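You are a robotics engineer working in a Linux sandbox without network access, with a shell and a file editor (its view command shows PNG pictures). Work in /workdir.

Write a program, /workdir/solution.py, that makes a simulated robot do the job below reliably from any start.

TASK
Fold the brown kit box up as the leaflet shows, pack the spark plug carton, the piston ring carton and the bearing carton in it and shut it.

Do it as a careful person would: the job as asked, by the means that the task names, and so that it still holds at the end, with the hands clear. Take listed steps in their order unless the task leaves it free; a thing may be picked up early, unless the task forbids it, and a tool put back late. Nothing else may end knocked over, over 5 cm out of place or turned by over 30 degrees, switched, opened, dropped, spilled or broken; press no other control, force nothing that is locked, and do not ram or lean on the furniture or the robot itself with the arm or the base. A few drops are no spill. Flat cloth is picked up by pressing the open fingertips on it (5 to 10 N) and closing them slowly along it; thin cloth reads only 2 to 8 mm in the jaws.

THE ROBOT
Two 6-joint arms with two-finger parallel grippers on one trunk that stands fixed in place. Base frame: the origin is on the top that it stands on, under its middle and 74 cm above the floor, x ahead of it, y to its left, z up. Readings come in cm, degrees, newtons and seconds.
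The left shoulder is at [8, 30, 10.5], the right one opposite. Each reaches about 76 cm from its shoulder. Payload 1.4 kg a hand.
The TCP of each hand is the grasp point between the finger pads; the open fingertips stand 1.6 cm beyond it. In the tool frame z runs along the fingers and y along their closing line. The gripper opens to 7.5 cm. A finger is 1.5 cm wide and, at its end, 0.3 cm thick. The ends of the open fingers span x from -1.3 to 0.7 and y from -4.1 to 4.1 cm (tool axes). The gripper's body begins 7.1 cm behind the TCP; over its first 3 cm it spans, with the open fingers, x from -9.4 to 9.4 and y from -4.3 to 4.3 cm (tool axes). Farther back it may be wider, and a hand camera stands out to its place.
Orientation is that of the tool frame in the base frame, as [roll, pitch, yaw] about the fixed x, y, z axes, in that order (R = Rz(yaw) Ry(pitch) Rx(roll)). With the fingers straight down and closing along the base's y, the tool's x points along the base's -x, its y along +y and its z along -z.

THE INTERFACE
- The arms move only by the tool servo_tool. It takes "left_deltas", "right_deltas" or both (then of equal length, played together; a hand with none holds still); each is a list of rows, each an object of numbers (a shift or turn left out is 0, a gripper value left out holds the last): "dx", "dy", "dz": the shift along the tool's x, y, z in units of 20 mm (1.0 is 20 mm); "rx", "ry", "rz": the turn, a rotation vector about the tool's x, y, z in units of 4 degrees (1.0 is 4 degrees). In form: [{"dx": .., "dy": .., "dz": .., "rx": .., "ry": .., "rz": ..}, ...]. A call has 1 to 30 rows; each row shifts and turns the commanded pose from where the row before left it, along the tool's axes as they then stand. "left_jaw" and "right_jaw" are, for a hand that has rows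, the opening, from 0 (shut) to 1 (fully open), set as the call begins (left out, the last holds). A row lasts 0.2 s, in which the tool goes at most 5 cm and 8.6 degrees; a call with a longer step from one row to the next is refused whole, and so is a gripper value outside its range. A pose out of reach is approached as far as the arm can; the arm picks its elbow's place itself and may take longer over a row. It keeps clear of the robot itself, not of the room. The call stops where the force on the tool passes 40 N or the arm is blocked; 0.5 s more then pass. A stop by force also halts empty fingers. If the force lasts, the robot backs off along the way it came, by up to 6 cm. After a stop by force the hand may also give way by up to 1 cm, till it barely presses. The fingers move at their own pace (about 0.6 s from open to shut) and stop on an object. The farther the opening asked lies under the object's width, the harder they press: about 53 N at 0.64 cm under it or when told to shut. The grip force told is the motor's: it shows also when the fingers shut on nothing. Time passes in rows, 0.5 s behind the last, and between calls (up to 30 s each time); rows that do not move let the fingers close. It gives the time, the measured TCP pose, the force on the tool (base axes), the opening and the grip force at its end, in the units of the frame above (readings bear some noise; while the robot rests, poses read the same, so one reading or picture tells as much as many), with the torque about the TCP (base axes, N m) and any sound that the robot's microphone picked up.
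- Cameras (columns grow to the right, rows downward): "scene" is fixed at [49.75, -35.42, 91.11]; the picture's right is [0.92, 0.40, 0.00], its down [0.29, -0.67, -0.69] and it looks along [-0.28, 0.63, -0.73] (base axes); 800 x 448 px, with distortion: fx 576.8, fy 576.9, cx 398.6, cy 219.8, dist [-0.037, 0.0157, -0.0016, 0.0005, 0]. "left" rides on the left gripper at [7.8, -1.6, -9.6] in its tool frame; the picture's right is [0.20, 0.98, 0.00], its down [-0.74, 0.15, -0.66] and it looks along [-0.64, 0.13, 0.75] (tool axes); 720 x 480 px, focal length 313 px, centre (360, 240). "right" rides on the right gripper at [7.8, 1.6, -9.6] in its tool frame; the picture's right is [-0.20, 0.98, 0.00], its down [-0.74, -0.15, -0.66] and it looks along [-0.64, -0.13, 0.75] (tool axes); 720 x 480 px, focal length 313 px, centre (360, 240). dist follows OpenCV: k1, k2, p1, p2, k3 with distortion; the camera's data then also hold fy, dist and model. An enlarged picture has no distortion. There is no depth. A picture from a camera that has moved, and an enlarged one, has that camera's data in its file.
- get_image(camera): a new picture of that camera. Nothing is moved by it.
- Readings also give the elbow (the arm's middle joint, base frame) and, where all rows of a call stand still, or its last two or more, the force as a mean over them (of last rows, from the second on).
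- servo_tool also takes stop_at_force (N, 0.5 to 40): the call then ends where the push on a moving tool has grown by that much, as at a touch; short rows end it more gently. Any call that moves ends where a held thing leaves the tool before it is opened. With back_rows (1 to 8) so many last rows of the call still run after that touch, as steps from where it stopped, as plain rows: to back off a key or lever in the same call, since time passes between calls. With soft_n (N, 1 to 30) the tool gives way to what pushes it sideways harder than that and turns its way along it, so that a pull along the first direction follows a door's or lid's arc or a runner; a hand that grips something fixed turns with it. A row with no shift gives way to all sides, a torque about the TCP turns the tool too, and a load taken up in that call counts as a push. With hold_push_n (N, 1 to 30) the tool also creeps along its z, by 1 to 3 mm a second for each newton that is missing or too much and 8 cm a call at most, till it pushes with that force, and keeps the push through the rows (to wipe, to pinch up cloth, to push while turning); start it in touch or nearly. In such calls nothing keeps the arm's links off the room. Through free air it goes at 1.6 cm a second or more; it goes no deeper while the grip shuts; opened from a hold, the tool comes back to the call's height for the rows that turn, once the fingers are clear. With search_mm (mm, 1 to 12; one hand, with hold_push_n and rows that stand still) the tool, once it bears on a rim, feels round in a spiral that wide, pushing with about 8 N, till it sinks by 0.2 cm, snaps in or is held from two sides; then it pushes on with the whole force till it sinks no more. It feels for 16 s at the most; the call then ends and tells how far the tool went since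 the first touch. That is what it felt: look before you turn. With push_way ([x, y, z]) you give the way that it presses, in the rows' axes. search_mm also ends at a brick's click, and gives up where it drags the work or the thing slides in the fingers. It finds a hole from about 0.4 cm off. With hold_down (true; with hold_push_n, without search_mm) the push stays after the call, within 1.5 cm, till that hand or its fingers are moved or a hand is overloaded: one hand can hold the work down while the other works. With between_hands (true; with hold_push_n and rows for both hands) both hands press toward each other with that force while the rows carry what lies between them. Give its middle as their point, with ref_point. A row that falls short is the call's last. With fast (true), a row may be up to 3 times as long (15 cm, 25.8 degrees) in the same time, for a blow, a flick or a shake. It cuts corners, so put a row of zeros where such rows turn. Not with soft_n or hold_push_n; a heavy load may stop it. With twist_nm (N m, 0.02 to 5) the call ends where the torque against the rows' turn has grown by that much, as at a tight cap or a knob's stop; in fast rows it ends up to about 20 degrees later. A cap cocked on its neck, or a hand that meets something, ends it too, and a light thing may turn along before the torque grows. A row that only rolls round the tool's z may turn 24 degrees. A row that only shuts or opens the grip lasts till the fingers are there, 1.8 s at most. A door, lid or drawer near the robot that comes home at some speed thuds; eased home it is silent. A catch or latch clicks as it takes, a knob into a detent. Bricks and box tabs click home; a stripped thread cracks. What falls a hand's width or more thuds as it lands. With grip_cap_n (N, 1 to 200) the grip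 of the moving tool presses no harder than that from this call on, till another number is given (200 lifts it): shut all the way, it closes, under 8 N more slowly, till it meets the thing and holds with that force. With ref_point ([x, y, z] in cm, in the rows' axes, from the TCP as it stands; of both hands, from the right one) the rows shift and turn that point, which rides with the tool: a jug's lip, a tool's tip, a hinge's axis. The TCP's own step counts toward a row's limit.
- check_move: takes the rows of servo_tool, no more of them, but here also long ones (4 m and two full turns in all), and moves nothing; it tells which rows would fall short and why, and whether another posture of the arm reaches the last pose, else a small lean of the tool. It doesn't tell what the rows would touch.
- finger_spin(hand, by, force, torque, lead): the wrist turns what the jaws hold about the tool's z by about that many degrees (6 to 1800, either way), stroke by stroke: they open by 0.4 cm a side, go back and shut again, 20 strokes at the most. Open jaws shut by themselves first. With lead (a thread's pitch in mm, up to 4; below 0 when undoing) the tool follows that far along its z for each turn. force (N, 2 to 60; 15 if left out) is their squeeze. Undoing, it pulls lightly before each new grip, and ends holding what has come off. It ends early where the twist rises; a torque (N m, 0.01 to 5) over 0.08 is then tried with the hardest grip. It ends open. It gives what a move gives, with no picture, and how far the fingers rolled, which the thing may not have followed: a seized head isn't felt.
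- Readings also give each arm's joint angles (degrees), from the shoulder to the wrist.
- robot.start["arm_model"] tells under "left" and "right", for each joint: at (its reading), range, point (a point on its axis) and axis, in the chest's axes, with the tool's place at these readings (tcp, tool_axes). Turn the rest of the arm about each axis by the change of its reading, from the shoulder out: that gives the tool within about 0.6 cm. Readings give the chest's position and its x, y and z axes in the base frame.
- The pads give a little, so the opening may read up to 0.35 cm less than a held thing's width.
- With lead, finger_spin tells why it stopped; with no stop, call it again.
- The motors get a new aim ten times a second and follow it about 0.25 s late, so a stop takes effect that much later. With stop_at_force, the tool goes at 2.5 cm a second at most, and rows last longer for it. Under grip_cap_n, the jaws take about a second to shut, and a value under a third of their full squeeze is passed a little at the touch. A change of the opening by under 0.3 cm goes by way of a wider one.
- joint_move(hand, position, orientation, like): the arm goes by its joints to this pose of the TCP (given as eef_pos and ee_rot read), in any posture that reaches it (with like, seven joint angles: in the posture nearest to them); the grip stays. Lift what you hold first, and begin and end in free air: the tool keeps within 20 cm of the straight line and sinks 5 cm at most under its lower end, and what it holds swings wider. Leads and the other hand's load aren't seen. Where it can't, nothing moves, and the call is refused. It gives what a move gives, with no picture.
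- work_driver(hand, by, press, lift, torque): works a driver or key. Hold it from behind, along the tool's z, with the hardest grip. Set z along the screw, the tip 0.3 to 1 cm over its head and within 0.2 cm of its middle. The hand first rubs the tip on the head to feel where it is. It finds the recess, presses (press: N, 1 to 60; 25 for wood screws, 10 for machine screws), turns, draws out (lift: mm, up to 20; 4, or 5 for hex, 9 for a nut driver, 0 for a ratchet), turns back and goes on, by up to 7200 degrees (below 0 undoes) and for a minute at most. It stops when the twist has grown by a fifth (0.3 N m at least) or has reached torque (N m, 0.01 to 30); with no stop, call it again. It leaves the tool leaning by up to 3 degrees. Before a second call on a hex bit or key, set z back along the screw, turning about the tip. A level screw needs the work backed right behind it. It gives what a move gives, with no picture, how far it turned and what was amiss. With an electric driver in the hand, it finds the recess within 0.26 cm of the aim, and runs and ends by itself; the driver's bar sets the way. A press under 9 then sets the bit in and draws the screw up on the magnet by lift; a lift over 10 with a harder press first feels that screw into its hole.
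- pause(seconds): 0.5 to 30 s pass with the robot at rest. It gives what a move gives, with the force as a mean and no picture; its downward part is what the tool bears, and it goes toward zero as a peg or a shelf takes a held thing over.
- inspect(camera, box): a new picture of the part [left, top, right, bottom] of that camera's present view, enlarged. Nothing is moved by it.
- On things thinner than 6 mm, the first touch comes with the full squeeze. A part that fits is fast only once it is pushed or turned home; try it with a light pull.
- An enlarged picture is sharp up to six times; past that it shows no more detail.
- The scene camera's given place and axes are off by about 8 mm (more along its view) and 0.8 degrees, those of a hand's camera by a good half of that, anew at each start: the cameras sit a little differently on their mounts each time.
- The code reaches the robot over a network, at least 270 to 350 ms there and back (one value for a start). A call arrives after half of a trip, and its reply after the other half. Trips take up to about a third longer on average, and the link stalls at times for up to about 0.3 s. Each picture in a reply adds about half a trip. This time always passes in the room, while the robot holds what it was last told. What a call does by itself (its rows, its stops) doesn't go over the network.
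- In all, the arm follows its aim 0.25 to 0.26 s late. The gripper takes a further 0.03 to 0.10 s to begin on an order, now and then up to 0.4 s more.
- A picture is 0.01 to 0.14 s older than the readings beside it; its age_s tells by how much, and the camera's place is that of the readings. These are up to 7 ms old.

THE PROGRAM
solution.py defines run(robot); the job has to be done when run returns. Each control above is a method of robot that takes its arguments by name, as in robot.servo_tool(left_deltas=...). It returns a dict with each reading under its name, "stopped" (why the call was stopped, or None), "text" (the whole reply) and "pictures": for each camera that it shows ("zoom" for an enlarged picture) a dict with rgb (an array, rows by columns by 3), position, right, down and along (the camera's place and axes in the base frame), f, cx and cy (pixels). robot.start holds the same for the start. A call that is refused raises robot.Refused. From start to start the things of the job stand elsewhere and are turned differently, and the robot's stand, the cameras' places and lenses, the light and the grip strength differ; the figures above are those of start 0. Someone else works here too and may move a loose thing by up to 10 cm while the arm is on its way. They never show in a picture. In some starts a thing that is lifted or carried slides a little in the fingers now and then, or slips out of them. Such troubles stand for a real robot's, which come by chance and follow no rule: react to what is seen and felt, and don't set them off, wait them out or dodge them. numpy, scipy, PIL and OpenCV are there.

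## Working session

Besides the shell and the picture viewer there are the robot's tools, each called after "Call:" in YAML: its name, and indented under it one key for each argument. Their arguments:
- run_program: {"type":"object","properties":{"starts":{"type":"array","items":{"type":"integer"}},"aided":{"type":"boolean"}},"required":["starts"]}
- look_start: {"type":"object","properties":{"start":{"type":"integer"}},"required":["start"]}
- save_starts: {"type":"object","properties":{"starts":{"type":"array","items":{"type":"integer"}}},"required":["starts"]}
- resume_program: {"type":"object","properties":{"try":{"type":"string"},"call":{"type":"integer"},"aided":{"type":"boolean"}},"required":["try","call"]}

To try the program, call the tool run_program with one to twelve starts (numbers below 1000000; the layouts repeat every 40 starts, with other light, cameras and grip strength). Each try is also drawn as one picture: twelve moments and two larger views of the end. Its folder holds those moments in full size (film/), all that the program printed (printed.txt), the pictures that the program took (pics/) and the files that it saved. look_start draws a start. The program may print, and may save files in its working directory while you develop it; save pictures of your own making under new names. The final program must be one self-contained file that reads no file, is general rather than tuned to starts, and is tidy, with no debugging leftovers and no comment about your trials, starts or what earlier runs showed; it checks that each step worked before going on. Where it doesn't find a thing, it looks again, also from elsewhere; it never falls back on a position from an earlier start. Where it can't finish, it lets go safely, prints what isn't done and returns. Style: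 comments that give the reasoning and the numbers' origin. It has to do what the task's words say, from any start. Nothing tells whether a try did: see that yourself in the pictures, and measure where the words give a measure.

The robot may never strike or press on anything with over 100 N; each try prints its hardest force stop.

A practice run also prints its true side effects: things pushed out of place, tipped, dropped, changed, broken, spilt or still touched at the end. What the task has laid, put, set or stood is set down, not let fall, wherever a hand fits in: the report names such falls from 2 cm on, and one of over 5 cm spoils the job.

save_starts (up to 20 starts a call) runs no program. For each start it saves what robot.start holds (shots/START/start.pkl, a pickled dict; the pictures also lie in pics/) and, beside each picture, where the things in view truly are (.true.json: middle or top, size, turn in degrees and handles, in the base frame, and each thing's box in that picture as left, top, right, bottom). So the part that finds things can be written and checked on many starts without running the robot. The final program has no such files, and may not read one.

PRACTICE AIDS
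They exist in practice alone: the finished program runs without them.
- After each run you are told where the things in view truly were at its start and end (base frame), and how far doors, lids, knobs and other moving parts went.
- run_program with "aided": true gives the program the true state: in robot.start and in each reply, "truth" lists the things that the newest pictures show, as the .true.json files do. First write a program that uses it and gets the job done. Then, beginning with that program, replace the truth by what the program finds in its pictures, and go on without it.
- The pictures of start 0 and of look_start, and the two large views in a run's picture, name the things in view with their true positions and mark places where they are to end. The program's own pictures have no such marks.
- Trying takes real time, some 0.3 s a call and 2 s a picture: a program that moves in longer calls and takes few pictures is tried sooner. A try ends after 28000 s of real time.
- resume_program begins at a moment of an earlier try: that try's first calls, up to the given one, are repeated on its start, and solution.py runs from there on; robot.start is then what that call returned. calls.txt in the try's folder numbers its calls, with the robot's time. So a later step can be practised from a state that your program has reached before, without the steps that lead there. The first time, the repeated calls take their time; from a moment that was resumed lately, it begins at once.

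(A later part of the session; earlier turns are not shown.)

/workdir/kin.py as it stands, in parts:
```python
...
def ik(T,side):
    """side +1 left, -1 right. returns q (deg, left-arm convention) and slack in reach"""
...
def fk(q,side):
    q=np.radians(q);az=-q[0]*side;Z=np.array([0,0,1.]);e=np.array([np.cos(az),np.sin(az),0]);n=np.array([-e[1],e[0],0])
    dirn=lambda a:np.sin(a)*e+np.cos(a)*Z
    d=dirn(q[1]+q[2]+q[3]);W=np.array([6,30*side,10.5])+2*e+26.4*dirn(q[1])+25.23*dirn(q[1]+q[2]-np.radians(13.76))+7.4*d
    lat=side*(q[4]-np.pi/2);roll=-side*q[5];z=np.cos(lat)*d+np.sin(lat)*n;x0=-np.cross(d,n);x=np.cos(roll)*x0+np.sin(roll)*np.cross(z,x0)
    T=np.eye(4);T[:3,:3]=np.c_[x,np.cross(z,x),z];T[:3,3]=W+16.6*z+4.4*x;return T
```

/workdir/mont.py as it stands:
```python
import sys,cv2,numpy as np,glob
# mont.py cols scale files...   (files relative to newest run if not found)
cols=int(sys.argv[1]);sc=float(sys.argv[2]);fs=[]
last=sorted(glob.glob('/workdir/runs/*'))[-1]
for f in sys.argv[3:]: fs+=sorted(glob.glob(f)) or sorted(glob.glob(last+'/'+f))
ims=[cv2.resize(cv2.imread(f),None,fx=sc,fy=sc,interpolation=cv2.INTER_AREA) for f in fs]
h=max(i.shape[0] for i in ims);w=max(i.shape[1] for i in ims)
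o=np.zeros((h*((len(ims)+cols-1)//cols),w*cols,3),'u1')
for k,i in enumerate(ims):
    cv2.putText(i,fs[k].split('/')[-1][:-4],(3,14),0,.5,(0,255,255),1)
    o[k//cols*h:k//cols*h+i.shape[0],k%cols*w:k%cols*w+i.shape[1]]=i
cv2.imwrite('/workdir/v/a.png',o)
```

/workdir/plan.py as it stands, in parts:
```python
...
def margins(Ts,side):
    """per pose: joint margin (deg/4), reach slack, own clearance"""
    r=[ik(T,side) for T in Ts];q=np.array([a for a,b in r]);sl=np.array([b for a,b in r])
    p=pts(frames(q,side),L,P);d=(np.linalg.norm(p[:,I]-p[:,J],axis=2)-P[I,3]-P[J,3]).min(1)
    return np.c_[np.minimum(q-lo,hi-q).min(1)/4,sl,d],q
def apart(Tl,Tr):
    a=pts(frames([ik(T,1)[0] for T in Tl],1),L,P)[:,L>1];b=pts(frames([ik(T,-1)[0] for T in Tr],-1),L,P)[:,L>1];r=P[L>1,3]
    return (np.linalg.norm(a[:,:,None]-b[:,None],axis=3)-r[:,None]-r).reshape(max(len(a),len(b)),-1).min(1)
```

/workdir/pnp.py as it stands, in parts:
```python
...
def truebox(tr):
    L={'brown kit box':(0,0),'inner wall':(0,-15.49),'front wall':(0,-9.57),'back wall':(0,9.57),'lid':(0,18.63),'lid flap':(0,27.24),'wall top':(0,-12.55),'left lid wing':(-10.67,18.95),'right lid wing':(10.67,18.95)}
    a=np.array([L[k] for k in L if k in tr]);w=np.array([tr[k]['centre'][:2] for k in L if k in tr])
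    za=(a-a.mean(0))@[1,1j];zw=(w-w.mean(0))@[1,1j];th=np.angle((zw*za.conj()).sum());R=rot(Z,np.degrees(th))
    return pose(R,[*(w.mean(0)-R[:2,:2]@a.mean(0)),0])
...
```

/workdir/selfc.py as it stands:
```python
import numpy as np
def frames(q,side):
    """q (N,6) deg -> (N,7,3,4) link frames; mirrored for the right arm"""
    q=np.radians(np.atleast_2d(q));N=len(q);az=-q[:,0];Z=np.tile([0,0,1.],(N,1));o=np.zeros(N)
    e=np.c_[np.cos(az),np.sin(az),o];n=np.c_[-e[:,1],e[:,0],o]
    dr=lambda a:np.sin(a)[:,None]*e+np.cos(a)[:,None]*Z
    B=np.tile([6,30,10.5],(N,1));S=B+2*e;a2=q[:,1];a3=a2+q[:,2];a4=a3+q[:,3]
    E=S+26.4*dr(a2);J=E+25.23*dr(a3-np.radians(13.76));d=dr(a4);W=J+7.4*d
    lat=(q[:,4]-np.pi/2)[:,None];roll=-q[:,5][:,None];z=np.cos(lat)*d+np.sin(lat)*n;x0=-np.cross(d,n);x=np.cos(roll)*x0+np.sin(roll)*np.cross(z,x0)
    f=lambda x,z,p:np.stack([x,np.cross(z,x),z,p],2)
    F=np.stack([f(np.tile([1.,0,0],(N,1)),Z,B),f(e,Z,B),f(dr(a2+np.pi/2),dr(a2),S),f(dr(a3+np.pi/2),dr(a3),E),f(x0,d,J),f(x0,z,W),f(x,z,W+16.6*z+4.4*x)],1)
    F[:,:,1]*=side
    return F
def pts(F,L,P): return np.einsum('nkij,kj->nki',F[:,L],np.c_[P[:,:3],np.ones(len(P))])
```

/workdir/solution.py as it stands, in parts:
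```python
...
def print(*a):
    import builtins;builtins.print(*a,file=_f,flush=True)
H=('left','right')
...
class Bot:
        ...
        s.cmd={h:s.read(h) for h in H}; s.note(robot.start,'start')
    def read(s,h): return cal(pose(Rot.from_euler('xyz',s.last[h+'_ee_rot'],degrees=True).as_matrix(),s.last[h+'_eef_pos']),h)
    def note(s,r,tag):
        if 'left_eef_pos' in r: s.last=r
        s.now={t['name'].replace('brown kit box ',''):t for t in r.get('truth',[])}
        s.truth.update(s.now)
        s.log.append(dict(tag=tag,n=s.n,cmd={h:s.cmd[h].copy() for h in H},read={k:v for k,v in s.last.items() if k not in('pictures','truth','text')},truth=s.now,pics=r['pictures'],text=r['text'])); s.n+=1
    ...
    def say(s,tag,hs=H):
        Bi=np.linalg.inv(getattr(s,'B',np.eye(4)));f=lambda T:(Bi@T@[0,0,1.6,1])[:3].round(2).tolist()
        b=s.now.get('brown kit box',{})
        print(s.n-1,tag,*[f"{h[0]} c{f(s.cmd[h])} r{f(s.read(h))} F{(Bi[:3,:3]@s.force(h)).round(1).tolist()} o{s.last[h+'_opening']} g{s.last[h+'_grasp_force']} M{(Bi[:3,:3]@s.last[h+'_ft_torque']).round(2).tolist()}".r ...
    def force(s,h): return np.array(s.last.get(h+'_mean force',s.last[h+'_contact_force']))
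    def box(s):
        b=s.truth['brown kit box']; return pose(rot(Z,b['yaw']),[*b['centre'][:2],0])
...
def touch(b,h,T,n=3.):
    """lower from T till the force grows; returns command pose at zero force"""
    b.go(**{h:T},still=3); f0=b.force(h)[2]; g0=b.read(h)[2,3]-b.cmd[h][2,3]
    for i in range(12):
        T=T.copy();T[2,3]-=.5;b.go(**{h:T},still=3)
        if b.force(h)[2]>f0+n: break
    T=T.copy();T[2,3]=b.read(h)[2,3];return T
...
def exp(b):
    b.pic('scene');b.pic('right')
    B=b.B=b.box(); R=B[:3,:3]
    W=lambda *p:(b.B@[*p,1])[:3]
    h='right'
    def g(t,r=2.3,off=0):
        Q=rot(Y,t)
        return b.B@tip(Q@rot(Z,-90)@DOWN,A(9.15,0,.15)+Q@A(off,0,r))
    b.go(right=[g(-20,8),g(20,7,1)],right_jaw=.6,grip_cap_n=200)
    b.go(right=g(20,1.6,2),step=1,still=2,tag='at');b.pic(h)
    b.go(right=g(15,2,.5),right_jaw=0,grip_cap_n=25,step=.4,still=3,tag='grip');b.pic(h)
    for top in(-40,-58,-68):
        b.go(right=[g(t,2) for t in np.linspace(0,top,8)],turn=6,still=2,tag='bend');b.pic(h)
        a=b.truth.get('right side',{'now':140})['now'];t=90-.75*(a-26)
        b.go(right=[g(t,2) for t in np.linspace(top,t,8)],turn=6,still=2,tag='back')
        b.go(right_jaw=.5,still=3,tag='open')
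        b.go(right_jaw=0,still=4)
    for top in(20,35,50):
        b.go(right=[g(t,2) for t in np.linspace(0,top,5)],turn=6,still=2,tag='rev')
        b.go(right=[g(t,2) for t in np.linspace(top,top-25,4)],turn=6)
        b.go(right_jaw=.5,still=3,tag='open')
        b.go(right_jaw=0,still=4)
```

```bash
cd /workdir && ./pr; python3 mont.py 3 .6 'pics/*_right.png'
```

```text
4 at r c[11.58,-0.0,0.97] r[11.59,-0.23,1.54] F[0.5,0.3,0.6] o4.48 g0.1 M[0.02,-0.01,0.01] | [27.2, -10.9, 0.2] 137.0 0 {'right side': 35.7}
6 grip r c[10.15,-0.0,1.95] r[9.26,-0.23,2.84] F[1.1,-1.7,2.8] o0.77 g12.8 M[-0.11,0.17,-0.11] | [28.4, -12.1, 0.1] 136.0 0 {'right side': 56.8}
8 bend r c[7.86,-0.0,1.68] r[7.5,-0.16,2.64] F[-0.3,1.6,3.4] o0.25 g22.0 M[-0.02,0.12,-0.03] | [27.2, -10.6, 0.2] 137.0 0 {'right side': 127.8}
10 back r c[9.62,0.0,2.09] r[9.86,-0.33,3.31] F[0.6,1.5,4.8] o0.25 g21.6 M[0.05,-0.07,0.04] | [27.2, -10.5, 0.2] 137.0 0 {'right side': 77.1}
11 open r c[9.62,0.0,2.09] r[9.68,-0.21,2.76] F[0.3,0.2,1.1] o3.74 g0.0 M[0.02,-0.04,0.01] | [27.2, -10.5, 0.2] 137.0 0 {'right side': 68.2}
13 bend r c[7.45,-0.0,1.21] r[7.05,-0.0,2.12] F[1.1,1.7,3.6] o0.29 g26.0 M[0.1,0.36,0.04] | [27.6, -10.7, 0.4] 138.0 1 {'right side': 141.1, 'right front ear': -7.9, 'right back ear': -8.0, 'left side': 1.4}
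15 back r c[9.27,0.0,2.15] r[8.91,-0.22,2.65] F[-0.6,1.0,0.7] o0.23 g23.6 M[0.06,-0.01,0.05] | [27.6, -10.8, 0.2] 137.0 0 {'right side': 86.3, 'right front ear': -1.1, 'right back ear': -1.0, 'left side': 1.2}
16 open r c[9.27,0.0,2.15] r[8.91,-0.19,2.56] F[-0.3,0.8,0.5] o3.74 g0.1 M[0.04,-0.03,0.01] | [27.6, -10.8, 0.2] 137.0 0 {'right side': 78.7, 'right front ear': -1.1, 'right back ear': -1.0, 'left side': 1.2}
18 bend r c[7.3,-0.0,0.9] r[7.08,0.1,2.29] F[1.7,2.6,6.4] o0.59 g26.4 M[-0.14,0.69,-0.04] | [27.7, -10.8, 0.5] 138.0 2 {'right side': 145.0, 'right back ear': -15.5, 'right front ear': -15.4, 'left side': 2.2}
20 back r c[9.16,0.0,2.15] r[8.78,-0.05,2.47] F[-0.8,1.4,0.9] o0.25 g21.3 M[0.01,-0.06,0.01] | [27.7, -10.9, 0.2] 137.0 0 {'right side': 88.9, 'right back ear': -7.8, 'right front ear': -7.6, 'left side': 1.1}
21 open r c[9.16,0.0,2.15] r[8.79,-0.02,2.43] F[-0.8,1.7,-0.2] o3.74 g0.1 M[0.01,-0.0,0.06] | [27.7, -10.9, 0.2] 137.0 0 {'right side': 83.8, 'right back ear': -7.8, 'right front ear': -7.6, 'left side': 1.1}
23 rev r c[9.83,-0.0,2.03] r[9.41,0.04,2.35] F[-1.4,2.2,0.0] o0.23 g28.2 M[0.02,-0.01,0.03] | [27.6, -11.0, 0.2] 137.0 0 {'right side': 69.1, 'right back ear': -7.8, 'right front ear': -7.6, 'left side': 1.1}
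25 open r c[8.98,-0.0,2.14] r[8.61,-0.12,2.39] F[0.3,-0.3,0.1] o3.74 g0.0 M[0.0,0.04,-0.02] | [27.6, -10.9, 0.2] 137.0 0 {'right side': 83.8, 'right back ear': -7.8, 'right front ear': -7.6, 'left side': 1.1}
27 rev r c[10.3,-0.0,1.79] r[9.83,0.06,2.17] F[-1.8,1.8,0.4] o0.23 g28.4 M[0.05,-0.06,0.02] | [27.5, -11.1, 0.2] 137.0 0 {'right side': 54.7, 'right back ear': -5.7, 'right front ear': -5.9, 'left side': 1.1}
29 open r c[9.5,-0.0,2.12] r[9.13,-0.11,2.21] F[0.6,-1.5,0.3] o3.74 g0.0 M[0.03,0.01,-0.05] | [27.5, -11.0, 0.2] 137.0 0 {'right side': 77.7, 'right front ear': -5.8, 'right back ear': -5.7, 'left side': 1.1}
31 rev r c[10.68,0.0,1.44] r[10.23,0.1,1.8] F[-2.3,2.0,-0.0] o0.23 g27.9 M[-0.01,-0.08,0.02] | [27.4, -11.1, 0.2] 137.0 0 {'right side': 39.8, 'right front ear': -4.1, 'right back ear': -3.0, 'left side': 1.1}
33 open r c[10.0,-0.0,1.96] r[9.64,-0.01,2.05] F[0.3,-0.4,0.1] o3.74 g0.2 M[0.0,0.01,0.01] | [27.4, -11.0, 0.2] 137.0 0 {'right side': 64.1, 'right front ear': -4.6, 'right back ear': -4.7, 'left side': 1.1}
```

```bash
cd /workdir
cat > sim.py <<'E'
"""local replica: python3 sim.py START [solution.py]"""
import mujoco,numpy as np,json,glob,sys,os,runpy,cv2,pickle,collections
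from scipy.spatial.transform import Rotation as Rot
from kin import ik,fk
import plan
S=lambda *a:' '.join('%.6f'%(v/100) for v in np.ravel(a))
SD={'left':1,'right':-1}
def model(box,tray,mu=.5,mf=1.):
    meshes=[];H={}
    def prism(name,P,o):
        P=np.array(P,float)-o
        if len(P)==2: return f'<geom name="{name}" class="card" type="box" pos="{S(*P.mean(0),0)}" size="{S(*abs(P[1]-P[0])/2,.15)}"/>'
        meshes.append(f'<mesh name="{name}" vertex="{S([[*p,z] for p in P for z in(-.15,.15)])}"/>');return f'<geom name="{name}" class="card" type="mesh" mesh="{name}"/>'
    def panel(name,o,po,axis,P,length,kids=''):
        H[name]=length
        return f'<body name="{name}" pos="{S(o[0]-po[0],o[1]-po[1],0)}"><joint name="{name}" axis="{axis}" stiffness="{.021*length}" damping="{.0004*length}" armature="{3e-6*length}" frictionloss="{.0003*length}" range="-90 178"/>{prism(name,P,o)}{kids}</body>'
    b=prism('base',[(-9.15,-6.9),(9.15,6.9)],(0,0));wings=''
    for n,s in(('left',-1),('right',1)):
        o=(9.15*s,0)
        ears=''.join(panel(f'{n} {m} ear',(9.15*s,6.57*t),o,f'{t} 0 0',np.array([(9.4,6.57),(9.4,12.55),(13.25,12.55),(14.3,10.55),(14.3,6.57)])*(s,t),4.9) for m,t in(('front',-1),('back',1)))
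        b+=panel(n+' side',o,(0,0),f'0 {-s} 0',[(9.15*s,-6.57),(14.46*s,6.57)],13.1,ears)
        wings+=panel(n+' lid wing',(8.68*s,18),(0,12.22),f'0 {-s} 0',np.array([(8.7,12.9),(10.3,13.7),(11.7,15.2),(13.2,17.8),(13.2,22.55),(8.7,24.3)])*(s,1),11.4)
    b+=panel('front wall',(0,-6.9),(0,0),'-1 0 0',[(-9.25,-6.9),(9.25,-12.21)],18.4,panel('wall top',(0,-12.21),(0,-6.9),'-1 0 0',[(-8.85,-12.21),(8.85,-12.88)],17.7,panel('inner wall',(0,-12.88),(0,-12.21),'-1 0 0',[(-8.82,-12.88),(8.82,-12.88),(8.55,-17.95),(-8.55,-17.95)],17.7)))
    b+=panel('back wall',(0,6.9),(0,0),'1 0 0',[(-9.15,6.9),(9.15,12.22)],18.3,panel('lid',(0,12.22),(0,6.9),'1 0 0',[(-8.68,12.22),(8.68,25.02)],17.6,wings+panel('lid flap',(0,25.02),(0,12.22),'1 0 0',[(-8.2,25.02),(8.2,25.02),(7.05,29.5),(-7.05,29.5)],16.4)))
    w=f'<body name="base" pos="{S(box[0],box[1],.15)}" euler="0 0 {box[2]}"><freejoint name="base"/>{b}</body>'
    rim=''.join(f'<geom type="box" pos="{S(x,y,.5)}" size="{S(a,c,.5)}" mass=".02" rgba=".2 .2 .2 1"/>' for x,y,a,c in((6.35,0,.15,12.5),(-6.35,0,.15,12.5),(0,12.35,6.5,.15),(0,-12.35,6.5,.15)))
    w+=f'<body name="spares tray" pos="{S(tray[0],tray[1],0)}" euler="0 0 {tray[2]}"><freejoint/><geom type="box" pos="0 0 .002" size=".065 .125 .002" mass=".1" rgba=".2 .2 .2 1"/>{rim}</body>'
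    a=np.radians(tray[2])
    for n,y,sz,c in(('spark plug',8.2,(8.6,2.2,2.2),'1 1 0'),('piston ring',.4,(5.6,5.6,1.7),'0 0 1'),('bearing',-8,(4.4,3.4,2),'0 1 0')):
        w+=f'<body name="{n} carton" pos="{S(tray[0]-y*np.sin(a),tray[1]+y*np.cos(a),.4+sz[2]/2)}" euler="0 0 {tray[2]}"><freejoint/><geom type="box" size="{S(np.array(sz)/2)}" mass=".06" rgba="{c} 1"/></body>'
    eq=act=''
    for k in(1,-1): meshes.append(f'<mesh name="f{k}" vertex="{S([(x,k*y,1.6-z) for x,t,z in((.6,.3,0),(-.6,.3,0),(.7,1.7,5.6),(-5.6,1,5.6),(-2,2,5.6),(.7,2.2,8.7),(-6.5,2.2,8.7)) for y in(0,t)])}"/>')
    for h,s in SD.items():
        def link(i,pos,ax,m,com,fr,kids):
            sp=''.join(f'<geom class="arm" size="{S(p[3])}" pos="{S(p[:3]*(1,s,1)+((4.4,0,16.6) if i==6 else 0))}"/>' for p in plan.P[plan.L==i] if not(i==6 and p[2]>-6))
            return f'<body name="{h}{i}" pos="{S(pos)}" gravcomp="1"><joint name="{h}{i}" axis="{ax}" armature="{.032 if i<4 else .002}" frictionloss="{fr}" damping="{5 if i<4 else 1.5}" solimpfriction=".99 .999 .001"/><inertial pos="{S(com)}" mass="{m}" diaginertia=".001 .001 .001"/>{sp}{kids}</body>'
        f=''.join(f'<body name="{h} finger{k}" pos=".044 0 .166" gravcomp="1"><joint name="{h}f{k}" type="slide" axis="0 {k} 0" range="0 .0375" armature="1" damping="30" solreflimit=".005 1"/><geom class="arm" type="mesh" mesh="f{k}" mass=".07" priority="2" friction="{mf} .003" condim="4" rgba=".3 .3 .35 1"/></body>' for k in(1,-1))
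        e=np.radians(13.76)
        w+=link(1,(6,30*s,10.5),'0 0 1',.3,(0,0,0),.45,link(2,(2,0,0),'0 1 0',1.4,(0,0,13),.7,link(3,(0,0,26.4),'0 1 0',1,(-5,0,12),.8,link(4,(-25.23*np.sin(e),0,25.23*np.cos(e)),'0 1 0',.45,(-4,0,6),.1,link(5,(0,0,7.4),'-1 0 0',.4,(0,0,1),.06,link(6,(0,0,0),'0 0 1',.6,(0,0,7),.05,f))))))
        eq+=f'<joint joint1="{h}f1" joint2="{h}f-1" solref=".004 1" solimp=".99 .999 .001"/>'
        act+=''.join(f'<position joint="{h}{i}" kp="{80 if i<4 else 10}"/>' for i in range(1,7))+f'<position joint="{h}f1" kp="30000" kv="300" forcerange="-80 80"/>'
    eq+=''.join(f'<joint name="{n}" joint1="{n}" polycoef="1.5708 0 0 0 0" active="false" solref=".005 1" solimp=".99 .999 .001"/>' for n in('front wall','wall top','inner wall'))
    xml=f'''<mujoco><option timestep=".002" cone="elliptic" impratio="10" integrator="implicitfast" noslip_iterations="2"><flag multiccd="enable"/></option><default><geom friction=".4" solref=".005 1" solimp=".98 .999 .001" contype="1" conaffinity="3"/><default class="card"><geom density="200" friction="{mu}" rgba=".8 .6 .35 1"/></default><default class="arm"><geom contype="2" conaffinity="0" rgba=".7 .7 .8 1"/></default></default>
<asset>{''.join(meshes)}</asset><worldbody><geom type="plane" size="1 1 1" priority="1" rgba=".5 .55 .5 1"/><geom class="arm" type="cylinder" size=".022 .3" pos="0 0 .31"/>{w}</worldbody><equality>{eq}</equality><actuator>{act}</actuator></mujoco>'''
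    return mujoco.MjModel.from_xml_string(xml),list(H)
def layout(n):
    T={}
    for f in glob.glob(f'/workdir/shots/{n%40}/pics/*.true.json'):
        for t in json.load(open(f))['things']: T[t['name']]=t
    g=lambda k:(*T[k]['centre'][:2],T[k]['yaw']) if k in T else (25,45,0)
    return g('brown kit box'),g('spares tray')
class Sim:
    class Refused(Exception):pass
    def __init__(s,box,tray,err=0,seed=0,**k):
        s.m,s.H=model(box,tray,**k);m=s.m;s.d=d=mujoco.MjData(m);s.hi=np.array([m.joint(n).qposadr[0] for n in s.H]);s.rng=np.random.default_rng(seed)
        s.qi={h:[m.joint(f'{h}{i}').qposadr[0] for i in range(1,7)] for h in SD};s.ci={'left':0,'right':7};s.cmd={};s.jaw={h:1 for h in SD}
        s.off={h:s.rng.normal(0,1,3)*err*(1,1,.6) if 0 else s.rng.normal(0,1,3)*err*np.array([1,1,.6]) for h in SD}
        for h in SD:
            s.cmd[h]=fk(np.array([.5,25.3,76.8,78.6,89.6,.6]),SD[h]);d.qpos[s.qi[h]]=d.ctrl[s.ci[h]:s.ci[h]+6]=s.toq(s.cmd[h],h)
            d.joint(h+'f1').qpos=d.joint(h+'f-1').qpos=d.ctrl[s.ci[h]+6]=.0375
        s.frames=[];s.touch=collections.Counter();s.snd='';s.worst=9;s.wait(.1);s.start=s.rep()
    def toq(s,T,h):
        T=T.copy();T[:3,3]+=s.off[h];q=np.radians(ik(T,SD[h])[0]);k=SD[h];return np.array([-q[0]*k,q[1],q[2],q[3],k*(q[4]-np.pi/2),-k*q[5]])
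    def read(s,h):
        q=np.degrees(s.d.qpos[s.qi[h]]);k=SD[h];q=np.array([-q[0]*k,q[1],q[2],q[3],90+k*q[4],-k*q[5]]);T=fk(q,k);T[:3,3]-=s.off[h];return T,q
    def wait(s,t,goal={}):
        m,d=s.m,s.d;n=max(1,round(t/.02));c0=d.ctrl.copy()
        for i in range(n):
            for h in SD:
                c=s.ci[h]
                if h in goal: d.ctrl[c:c+6]=c0[c:c+6]+(goal[h]-c0[c:c+6])*(i+1)/n
                x=d.joint(h+'f1').qpos[0];lim=m.actuator_forcerange[c+6,1]/30000+.0012
                d.ctrl[c+6]=np.clip(d.ctrl[c+6]+np.clip((s.jaw[h]*.0375 if s.jaw[h] else -.003)-d.ctrl[c+6],-.0012,.0012),x-lim,x+lim)
            mujoco.mj_step(m,d,10)
            a=np.degrees(d.qpos[s.hi]);r=np.degrees(m.qpos_spring[s.hi])
            m.qpos_spring[s.hi]=np.radians(np.clip(r,np.where(a>0,.6*(a-13),a-8),np.where(a>0,np.minimum(a+24,13.7+1.26*a),.6*(a+13))))
            if not d.eq_active[-1]:
                g=lambda n:np.degrees(d.joint(n).qpos[0]);f,t,w=g('front wall'),g('wall top'),g('inner wall')
                if f>83 and f+t+w>262 and t+w>172: d.eq_active[-3:]=1;s.snd='\nsound: click'
            if i%5==4:
                for j,c in enumerate(d.contact):
                    f=np.zeros(6);mujoco.mj_contactForce(m,d,j,f);a,b=sorted(m.body(m.geom_bodyid[g]).name for g in c.geom)
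                    if (a[-1].isdigit() and 'finger' not in a or b[-1].isdigit() and 'finger' not in b) and f[0]>.05: s.touch[a,b]=max(s.touch[a,b],round(float(f[0]),1))
    def contacts(s):
        m,d=s.m,s.d;o=collections.Counter()
        for j,c in enumerate(d.contact):
            f=np.zeros(6);mujoco.mj_contactForce(m,d,j,f);o['/'.join(sorted(m.body(m.geom_bodyid[g]).name for g in c.geom))]+=f[0]
        return {k:round(float(v),1) for k,v in o.items() if v>.3 and 'world' not in k and 'tray' not in k}
    def rep(s,text=''):
        m,d=s.m,s.d;r=dict(stopped=None,clock=d.time,pictures={},truth=[])
        if s.touch: text+='\nARM TOUCH '+str(dict(s.touch));s.touch.clear()
        r['text']='clock'+text+s.snd;s.snd=''
        for h in SD:
            T,q=s.read(h);jp,jr=np.zeros((2,3,m.nv));mujoco.mj_jac(m,d,jp,jr,T[:3,3]/100,m.body(h+'6').id);dof=[m.joint(f'{h}{i}').dofadr[0] for i in range(1,7)];c=s.ci[h]
            F=-np.linalg.solve(np.r_[jp,jr][:,dof].T,d.actuator_force[c:c+6])
            r.update({h+'_eef_pos':T[:3,3].round(2).tolist(),h+'_ee_rot':Rot.from_matrix(T[:3,:3]).as_euler('xyz',degrees=True).round(1).tolist(),h+'_contact_force':F[:3].round(1).tolist(),h+'_ft_torque':F[3:].round(2).tolist(),h+'_opening':round(float(d.joint(h+'f1').qpos[0])*200,2),h+'_grasp_force':round(abs(float(d.actuator_force[c+6]))/2,1),h+'_joint angles':np.insert(q,2,0).tolist()})
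        for n in['base','spares tray','spark plug carton','piston ring carton','bearing carton']:
            R=d.body(n).xmat.reshape(3,3);r['truth'].append(dict(name=n.replace('base','brown kit box'),centre=(d.body(n).xpos*100).round(1).tolist(),yaw=round(float(np.degrees(np.arctan2(R[1,0],R[0,0])))),tilt=round(float(np.degrees(np.arccos(min(1,R[2,2])))))))
        r['truth']+=[dict(name='brown kit box '+n,now=round(float(np.degrees(d.qpos[i])),1)) for n,i in zip(s.H,s.hi)]
        return r
    def servo_tool(s,**k):
        hs=[h for h in SD if h+'_deltas' in k];s.wait(.15);text='';worst=(.5,'')
        for h in hs:
            s.jaw[h]=k.get(h+'_jaw',s.jaw[h])
            if 'grip_cap_n' in k: s.m.actuator_forcerange[s.ci[h]+6]=np.array([-2,2])*min(42,k['grip_cap_n'])
        assert len(k[hs[0]+'_deltas'])<=30
        for i in range(len(k[hs[0]+'_deltas'])):
            for h in hs:
                r=k[h+'_deltas'][i];D=np.eye(4);D[:3,3]=[2*r.get(a,0) for a in('dx','dy','dz')];v=[4*r.get(a,0) for a in('rx','ry','rz')];D[:3,:3]=Rot.from_rotvec(v,degrees=True).as_matrix()
                if np.linalg.norm(v)>8.6 or np.linalg.norm(D[:3,3])>5: raise s.Refused('row too long')
                s.cmd[h]=s.cmd[h]@D;mg,q=plan.margins([s.cmd[h]],SD[h]);ap=plan.apart([s.cmd['left']],[s.cmd['right']])[0]
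                worst=min(worst,(min(mg.min(),ap),f'\nTIGHT {h} row {i} q{q[0].round()} joint,reach,own {mg[0].round(1)} apart {ap:.1f}'))
                if mg[0,:2].min()<0: text='\n'+h+' hand out of reach'
            if text:
                for h in hs: s.cmd[h]=s.read(h)[0]
                break
            s.wait(.2,{h:s.toq(s.cmd[h],h) for h in hs})
        s.wait(.25);r=s.rep(text+worst[1]);s.wait(.15);return r
    def pause(s,seconds): s.wait(min(seconds,2));return s.rep()
    def get_image(s,camera): s.wait(.2);return dict(s.rep(),pictures={camera:None})
    def check_move(s,**k): return dict(text='every row is in reach')
    def snap(s,label='',az=-30,el=20,dist=55,at=(0,0,5),fov=38):
        """view in the box frame: az 0 looks from +x"""
        m,d=s.m,s.d;R=d.body('base').xmat.reshape(3,3);yaw=np.arctan2(R[1,0],R[0,0]);a,e=np.radians(az)+yaw,np.radians(el);w,h=320,240
        u=-np.array([np.cos(a)*np.cos(e),np.sin(a)*np.cos(e),np.sin(e)]);p=d.body('base').xpos+Rot.from_euler('z',yaw).apply(at)/100-u*dist/100
        rt=np.cross(u,[0,0,1]);rt/=np.linalg.norm(rt);dn=np.cross(u,rt);f=w/2/np.tan(np.radians(fov/2));xx,yy=np.meshgrid(np.arange(w)-w/2,np.arange(h)-h/2)
        V=(u+xx[...,None]*rt/f+yy[...,None]*dn/f).reshape(-1,3);g=np.zeros(w*h,'i4');D=np.zeros(w*h);N=np.zeros(w*h*3)
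        for i in range(m.ngeom): n=m.body(m.geom_bodyid[i]).name;m.geom_group[i]=3 if n[-1] in'12345' and 'finger' not in n or m.geom_type[i]==5 else 0
        mujoco.mj_multiRay(m,d,p,V.ravel(),np.array([1,1,1,0,0,0],'u1'),1,-1,g,D,N,w*h,10)
        im=(m.geom_rgba[g,2::-1]*(.55+.45*N.reshape(-1,3)@(-u*.4+rt*.45+[0,0,.7]))[:,None]*255).clip(0,255).reshape(h,w,3).astype('u1');g=g.reshape(h,w)
        im[1:][g[1:]!=g[:-1]]=0;im[:,1:][g[:,1:]!=g[:,:-1]]=0;im=np.ascontiguousarray(im);cv2.putText(im,label,(3,14),0,.45,(0,255,255),1);s.frames.append(im)
    def film(s):
        F=s.frames
        if F: F=F+[F[0]*0]*(-len(F)%4);cv2.imwrite('/workdir/v/a.png',np.vstack([np.hstack(F[i:i+4]) for i in range(0,len(F),4)]))
    def fold(s,rest,lock=False):
        for n,a in rest.items():
            for k,i in zip(s.H,s.hi):
                if k.endswith(n): s.d.qpos[i],s.m.qpos_spring[i]=np.radians(np.broadcast_to(a,2))
        s.d.eq_active[-3:]=lock;s.wait(.5);s.start=s.rep()
E
python3 - <<'E'
import sim,time,runpy,os
t=time.time()
s=sim.Sim(*sim.layout(15))
s.fold({'side':80,'ear':85})
s.snap('a');s.snap('b',az=-100,dist=110);s.film()
t=time.time();s.wait(5);print(time.time()-t,s.rep()['truth'][5:9])
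E
```

```text
0.8257937431335449 [{'name': 'brown kit box left front ear', 'now': 85.0}, {'name': 'brown kit box left back ear', 'now': 85.0}, {'name': 'brown kit box left side', 'now': 80.0}, {'name': 'brown kit box left lid wing', 'now': 0.0}]
```

View /workdir/v/a.png

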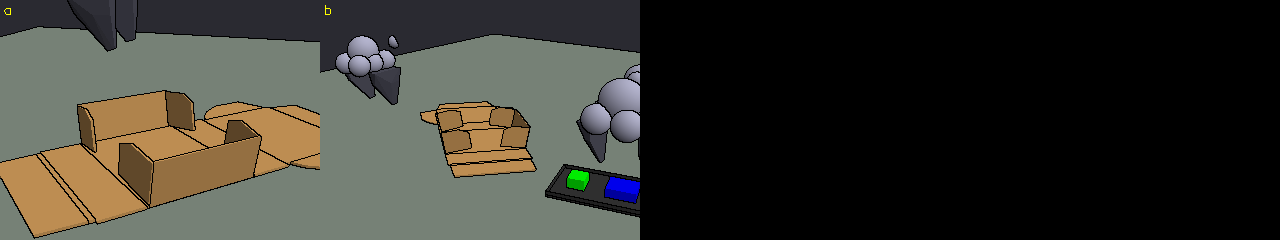

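```bash
cd /workdir && ls pics v runs/003*/ runs/003*/pics runs/004*/pics runs/005*/ | head -60
```

```text
pics:

runs/003_start4/:
calls.txt
film
film.png
pics
printed.txt
solution.py
z0.png
z1.png
z2.png
z3.png
z4.png
z5.png
z6.png
z7.png
z8.png

runs/003_start4/pics:
000_left.json
000_left.png
000_right.json
000_right.png
000_scene.json
000_scene.png
001_zoom.json
001_zoom.png
002_zoom.json
002_zoom.png
003_zoom.json
003_zoom.png
004_zoom.json
004_zoom.png
005_zoom.json
005_zoom.png
006_zoom.json
006_zoom.png
007_zoom.json
007_zoom.png
008_zoom.json
008_zoom.png
010_zoom.json
010_zoom.png

runs/004_start17/pics:
000_left.json
000_left.png
000_right.json
000_right.png
000_scene.json
000_scene.png
020_left.json
020_left.png

runs/005_start4/:
calls.txt
f00.png
f01.png
film
```

```bash
cd /workdir && python3 mont.py 3 .55 'runs/003_start4/z?.png'
```

```text
(no output)
```

View /workdir/v/a.png

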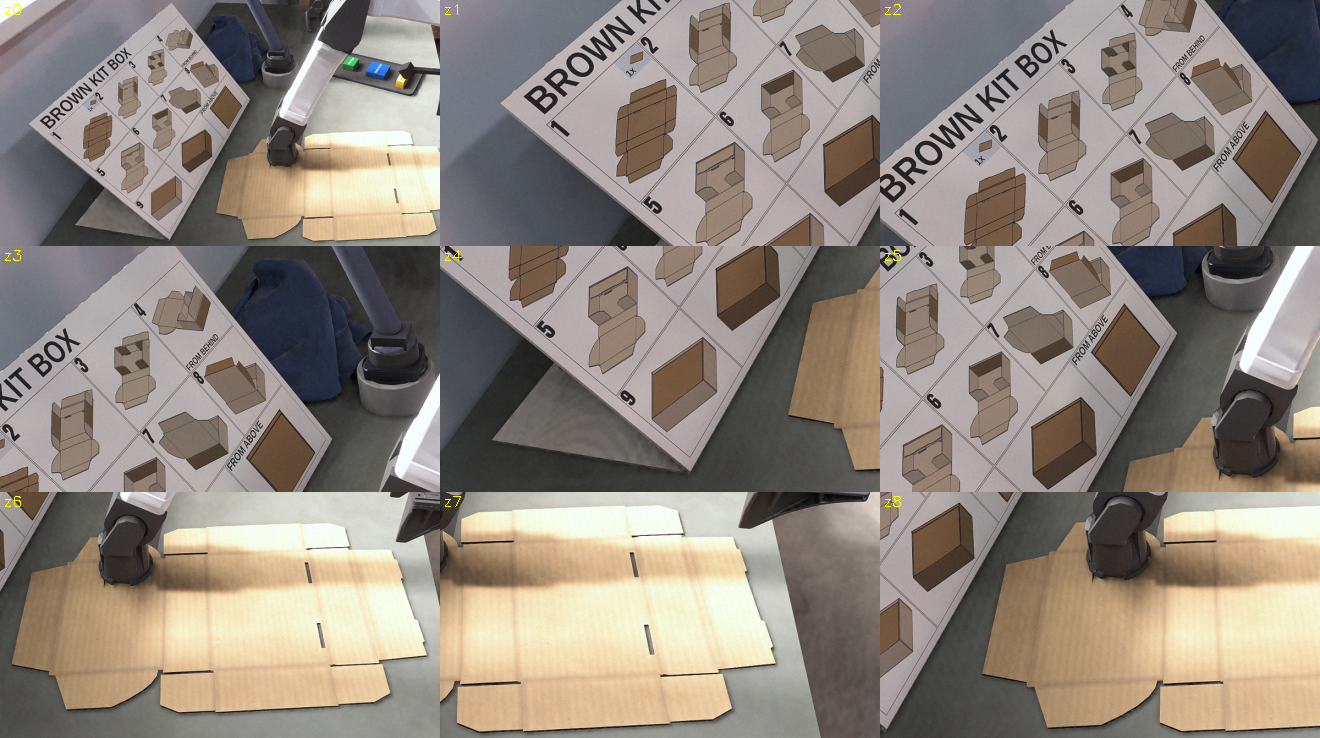

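```bash
cd /workdir
cat > t2.py <<'E'
import pickle,glob,numpy as np,cv2
from kin import *
from scipy.spatial.transform import Rotation as Rot
SD={'left':1,'right':-1}
DQ={'left':np.array((-2.7,1,.4,.3,-4.2,-4)),'right':np.array((-.9,.1,.2,.6,-.2,-3))}
D=[]
for r in sorted(glob.glob('runs/*')):
    n=int(r[5:8])
    if n<14 or n in(19,23,24):continue
    L=pickle.load(open(r+'/log.pkl','rb'));prev={}
    for l in L:
        if 'out of reach' in l['text']:break
        if l['tag'] in('pic','zoom'):continue
        for h in SD:
            if n>18 and h=='right':continue
            rd=l['read'];T=np.eye(4);T[:3,:3]=Rot.from_euler('xyz',rd[h+'_ee_rot'],degrees=True).as_matrix();T[:3,3]=rd[h+'_eef_pos']
            q=ik(T,SD[h])[0];qc=ik(l['cmd'][h],SD[h])[0]-DQ[h]
            if h in prev and abs(q-prev[h]).max()>.3 and np.linalg.norm(rd[h+'_contact_force'])<4: D.append(np.r_[q-prev[h],qc-q])
            prev[h]=q
D=np.array(D);im=np.full((500,900,3),255,'u1')
for i in range(6):
    x0,y0=i%3*300+150,i//3*250+125
    cv2.line(im,(x0-140,y0),(x0+140,y0),(200,)*3);cv2.line(im,(x0,y0-80),(x0,y0+80),(200,)*3)
    for d,e in zip(D[:,i],D[:,6+i]): cv2.circle(im,(int(x0+30*np.arcsinh(d)),int(y0-80*np.clip(e,-1.5,1.5))),2,(0,0,0),-1)
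    print(i+1,np.percentile(D[D[:,i]>1,6+i],[20,50,80]).round(2),np.percentile(D[D[:,i]<-1,6+i],[20,50,80]).round(2))
cv2.imwrite('v/a.png',im)
E
python3 t2.py
```

```text
1 [0.16 0.24 2.45] [-0.25 -0.11  2.32]
2 [0.11 0.6  0.85] [-0.96 -0.65  0.34]
3 [0.   0.25 0.49] [-0.88 -0.54 -0.28]
4 [0.   0.33 0.57] [-0.89 -0.44 -0.22]
5 [0.29 0.6  4.58] [-0.5  -0.32  3.88]
6 [0.14 0.29 3.95] [-0.39 -0.19  3.31]
```

```bash
cd /workdir; ls; wc -l *.py
```

```text
dry.py
e1.py
e2.py
e3.py
kfit.py
kin.py
lib0.py
mont.py
pics
plan.py
pnp.py
pr
rect0.py
runs
selfc.py
selffit.py
shots
sim.py
solution.py
spheres.npy
start0
t1.py
t2.py
v
   30 dry.py
   18 e1.py
   22 e2.py
   40 e3.py
   33 kfit.py
   21 kin.py
  104 lib0.py
   12 mont.py
   19 plan.py
   55 pnp.py
   11 rect0.py
   14 selfc.py
   48 selffit.py
  139 sim.py
  147 solution.py
   24 t1.py
   26 t2.py
  763 total
```

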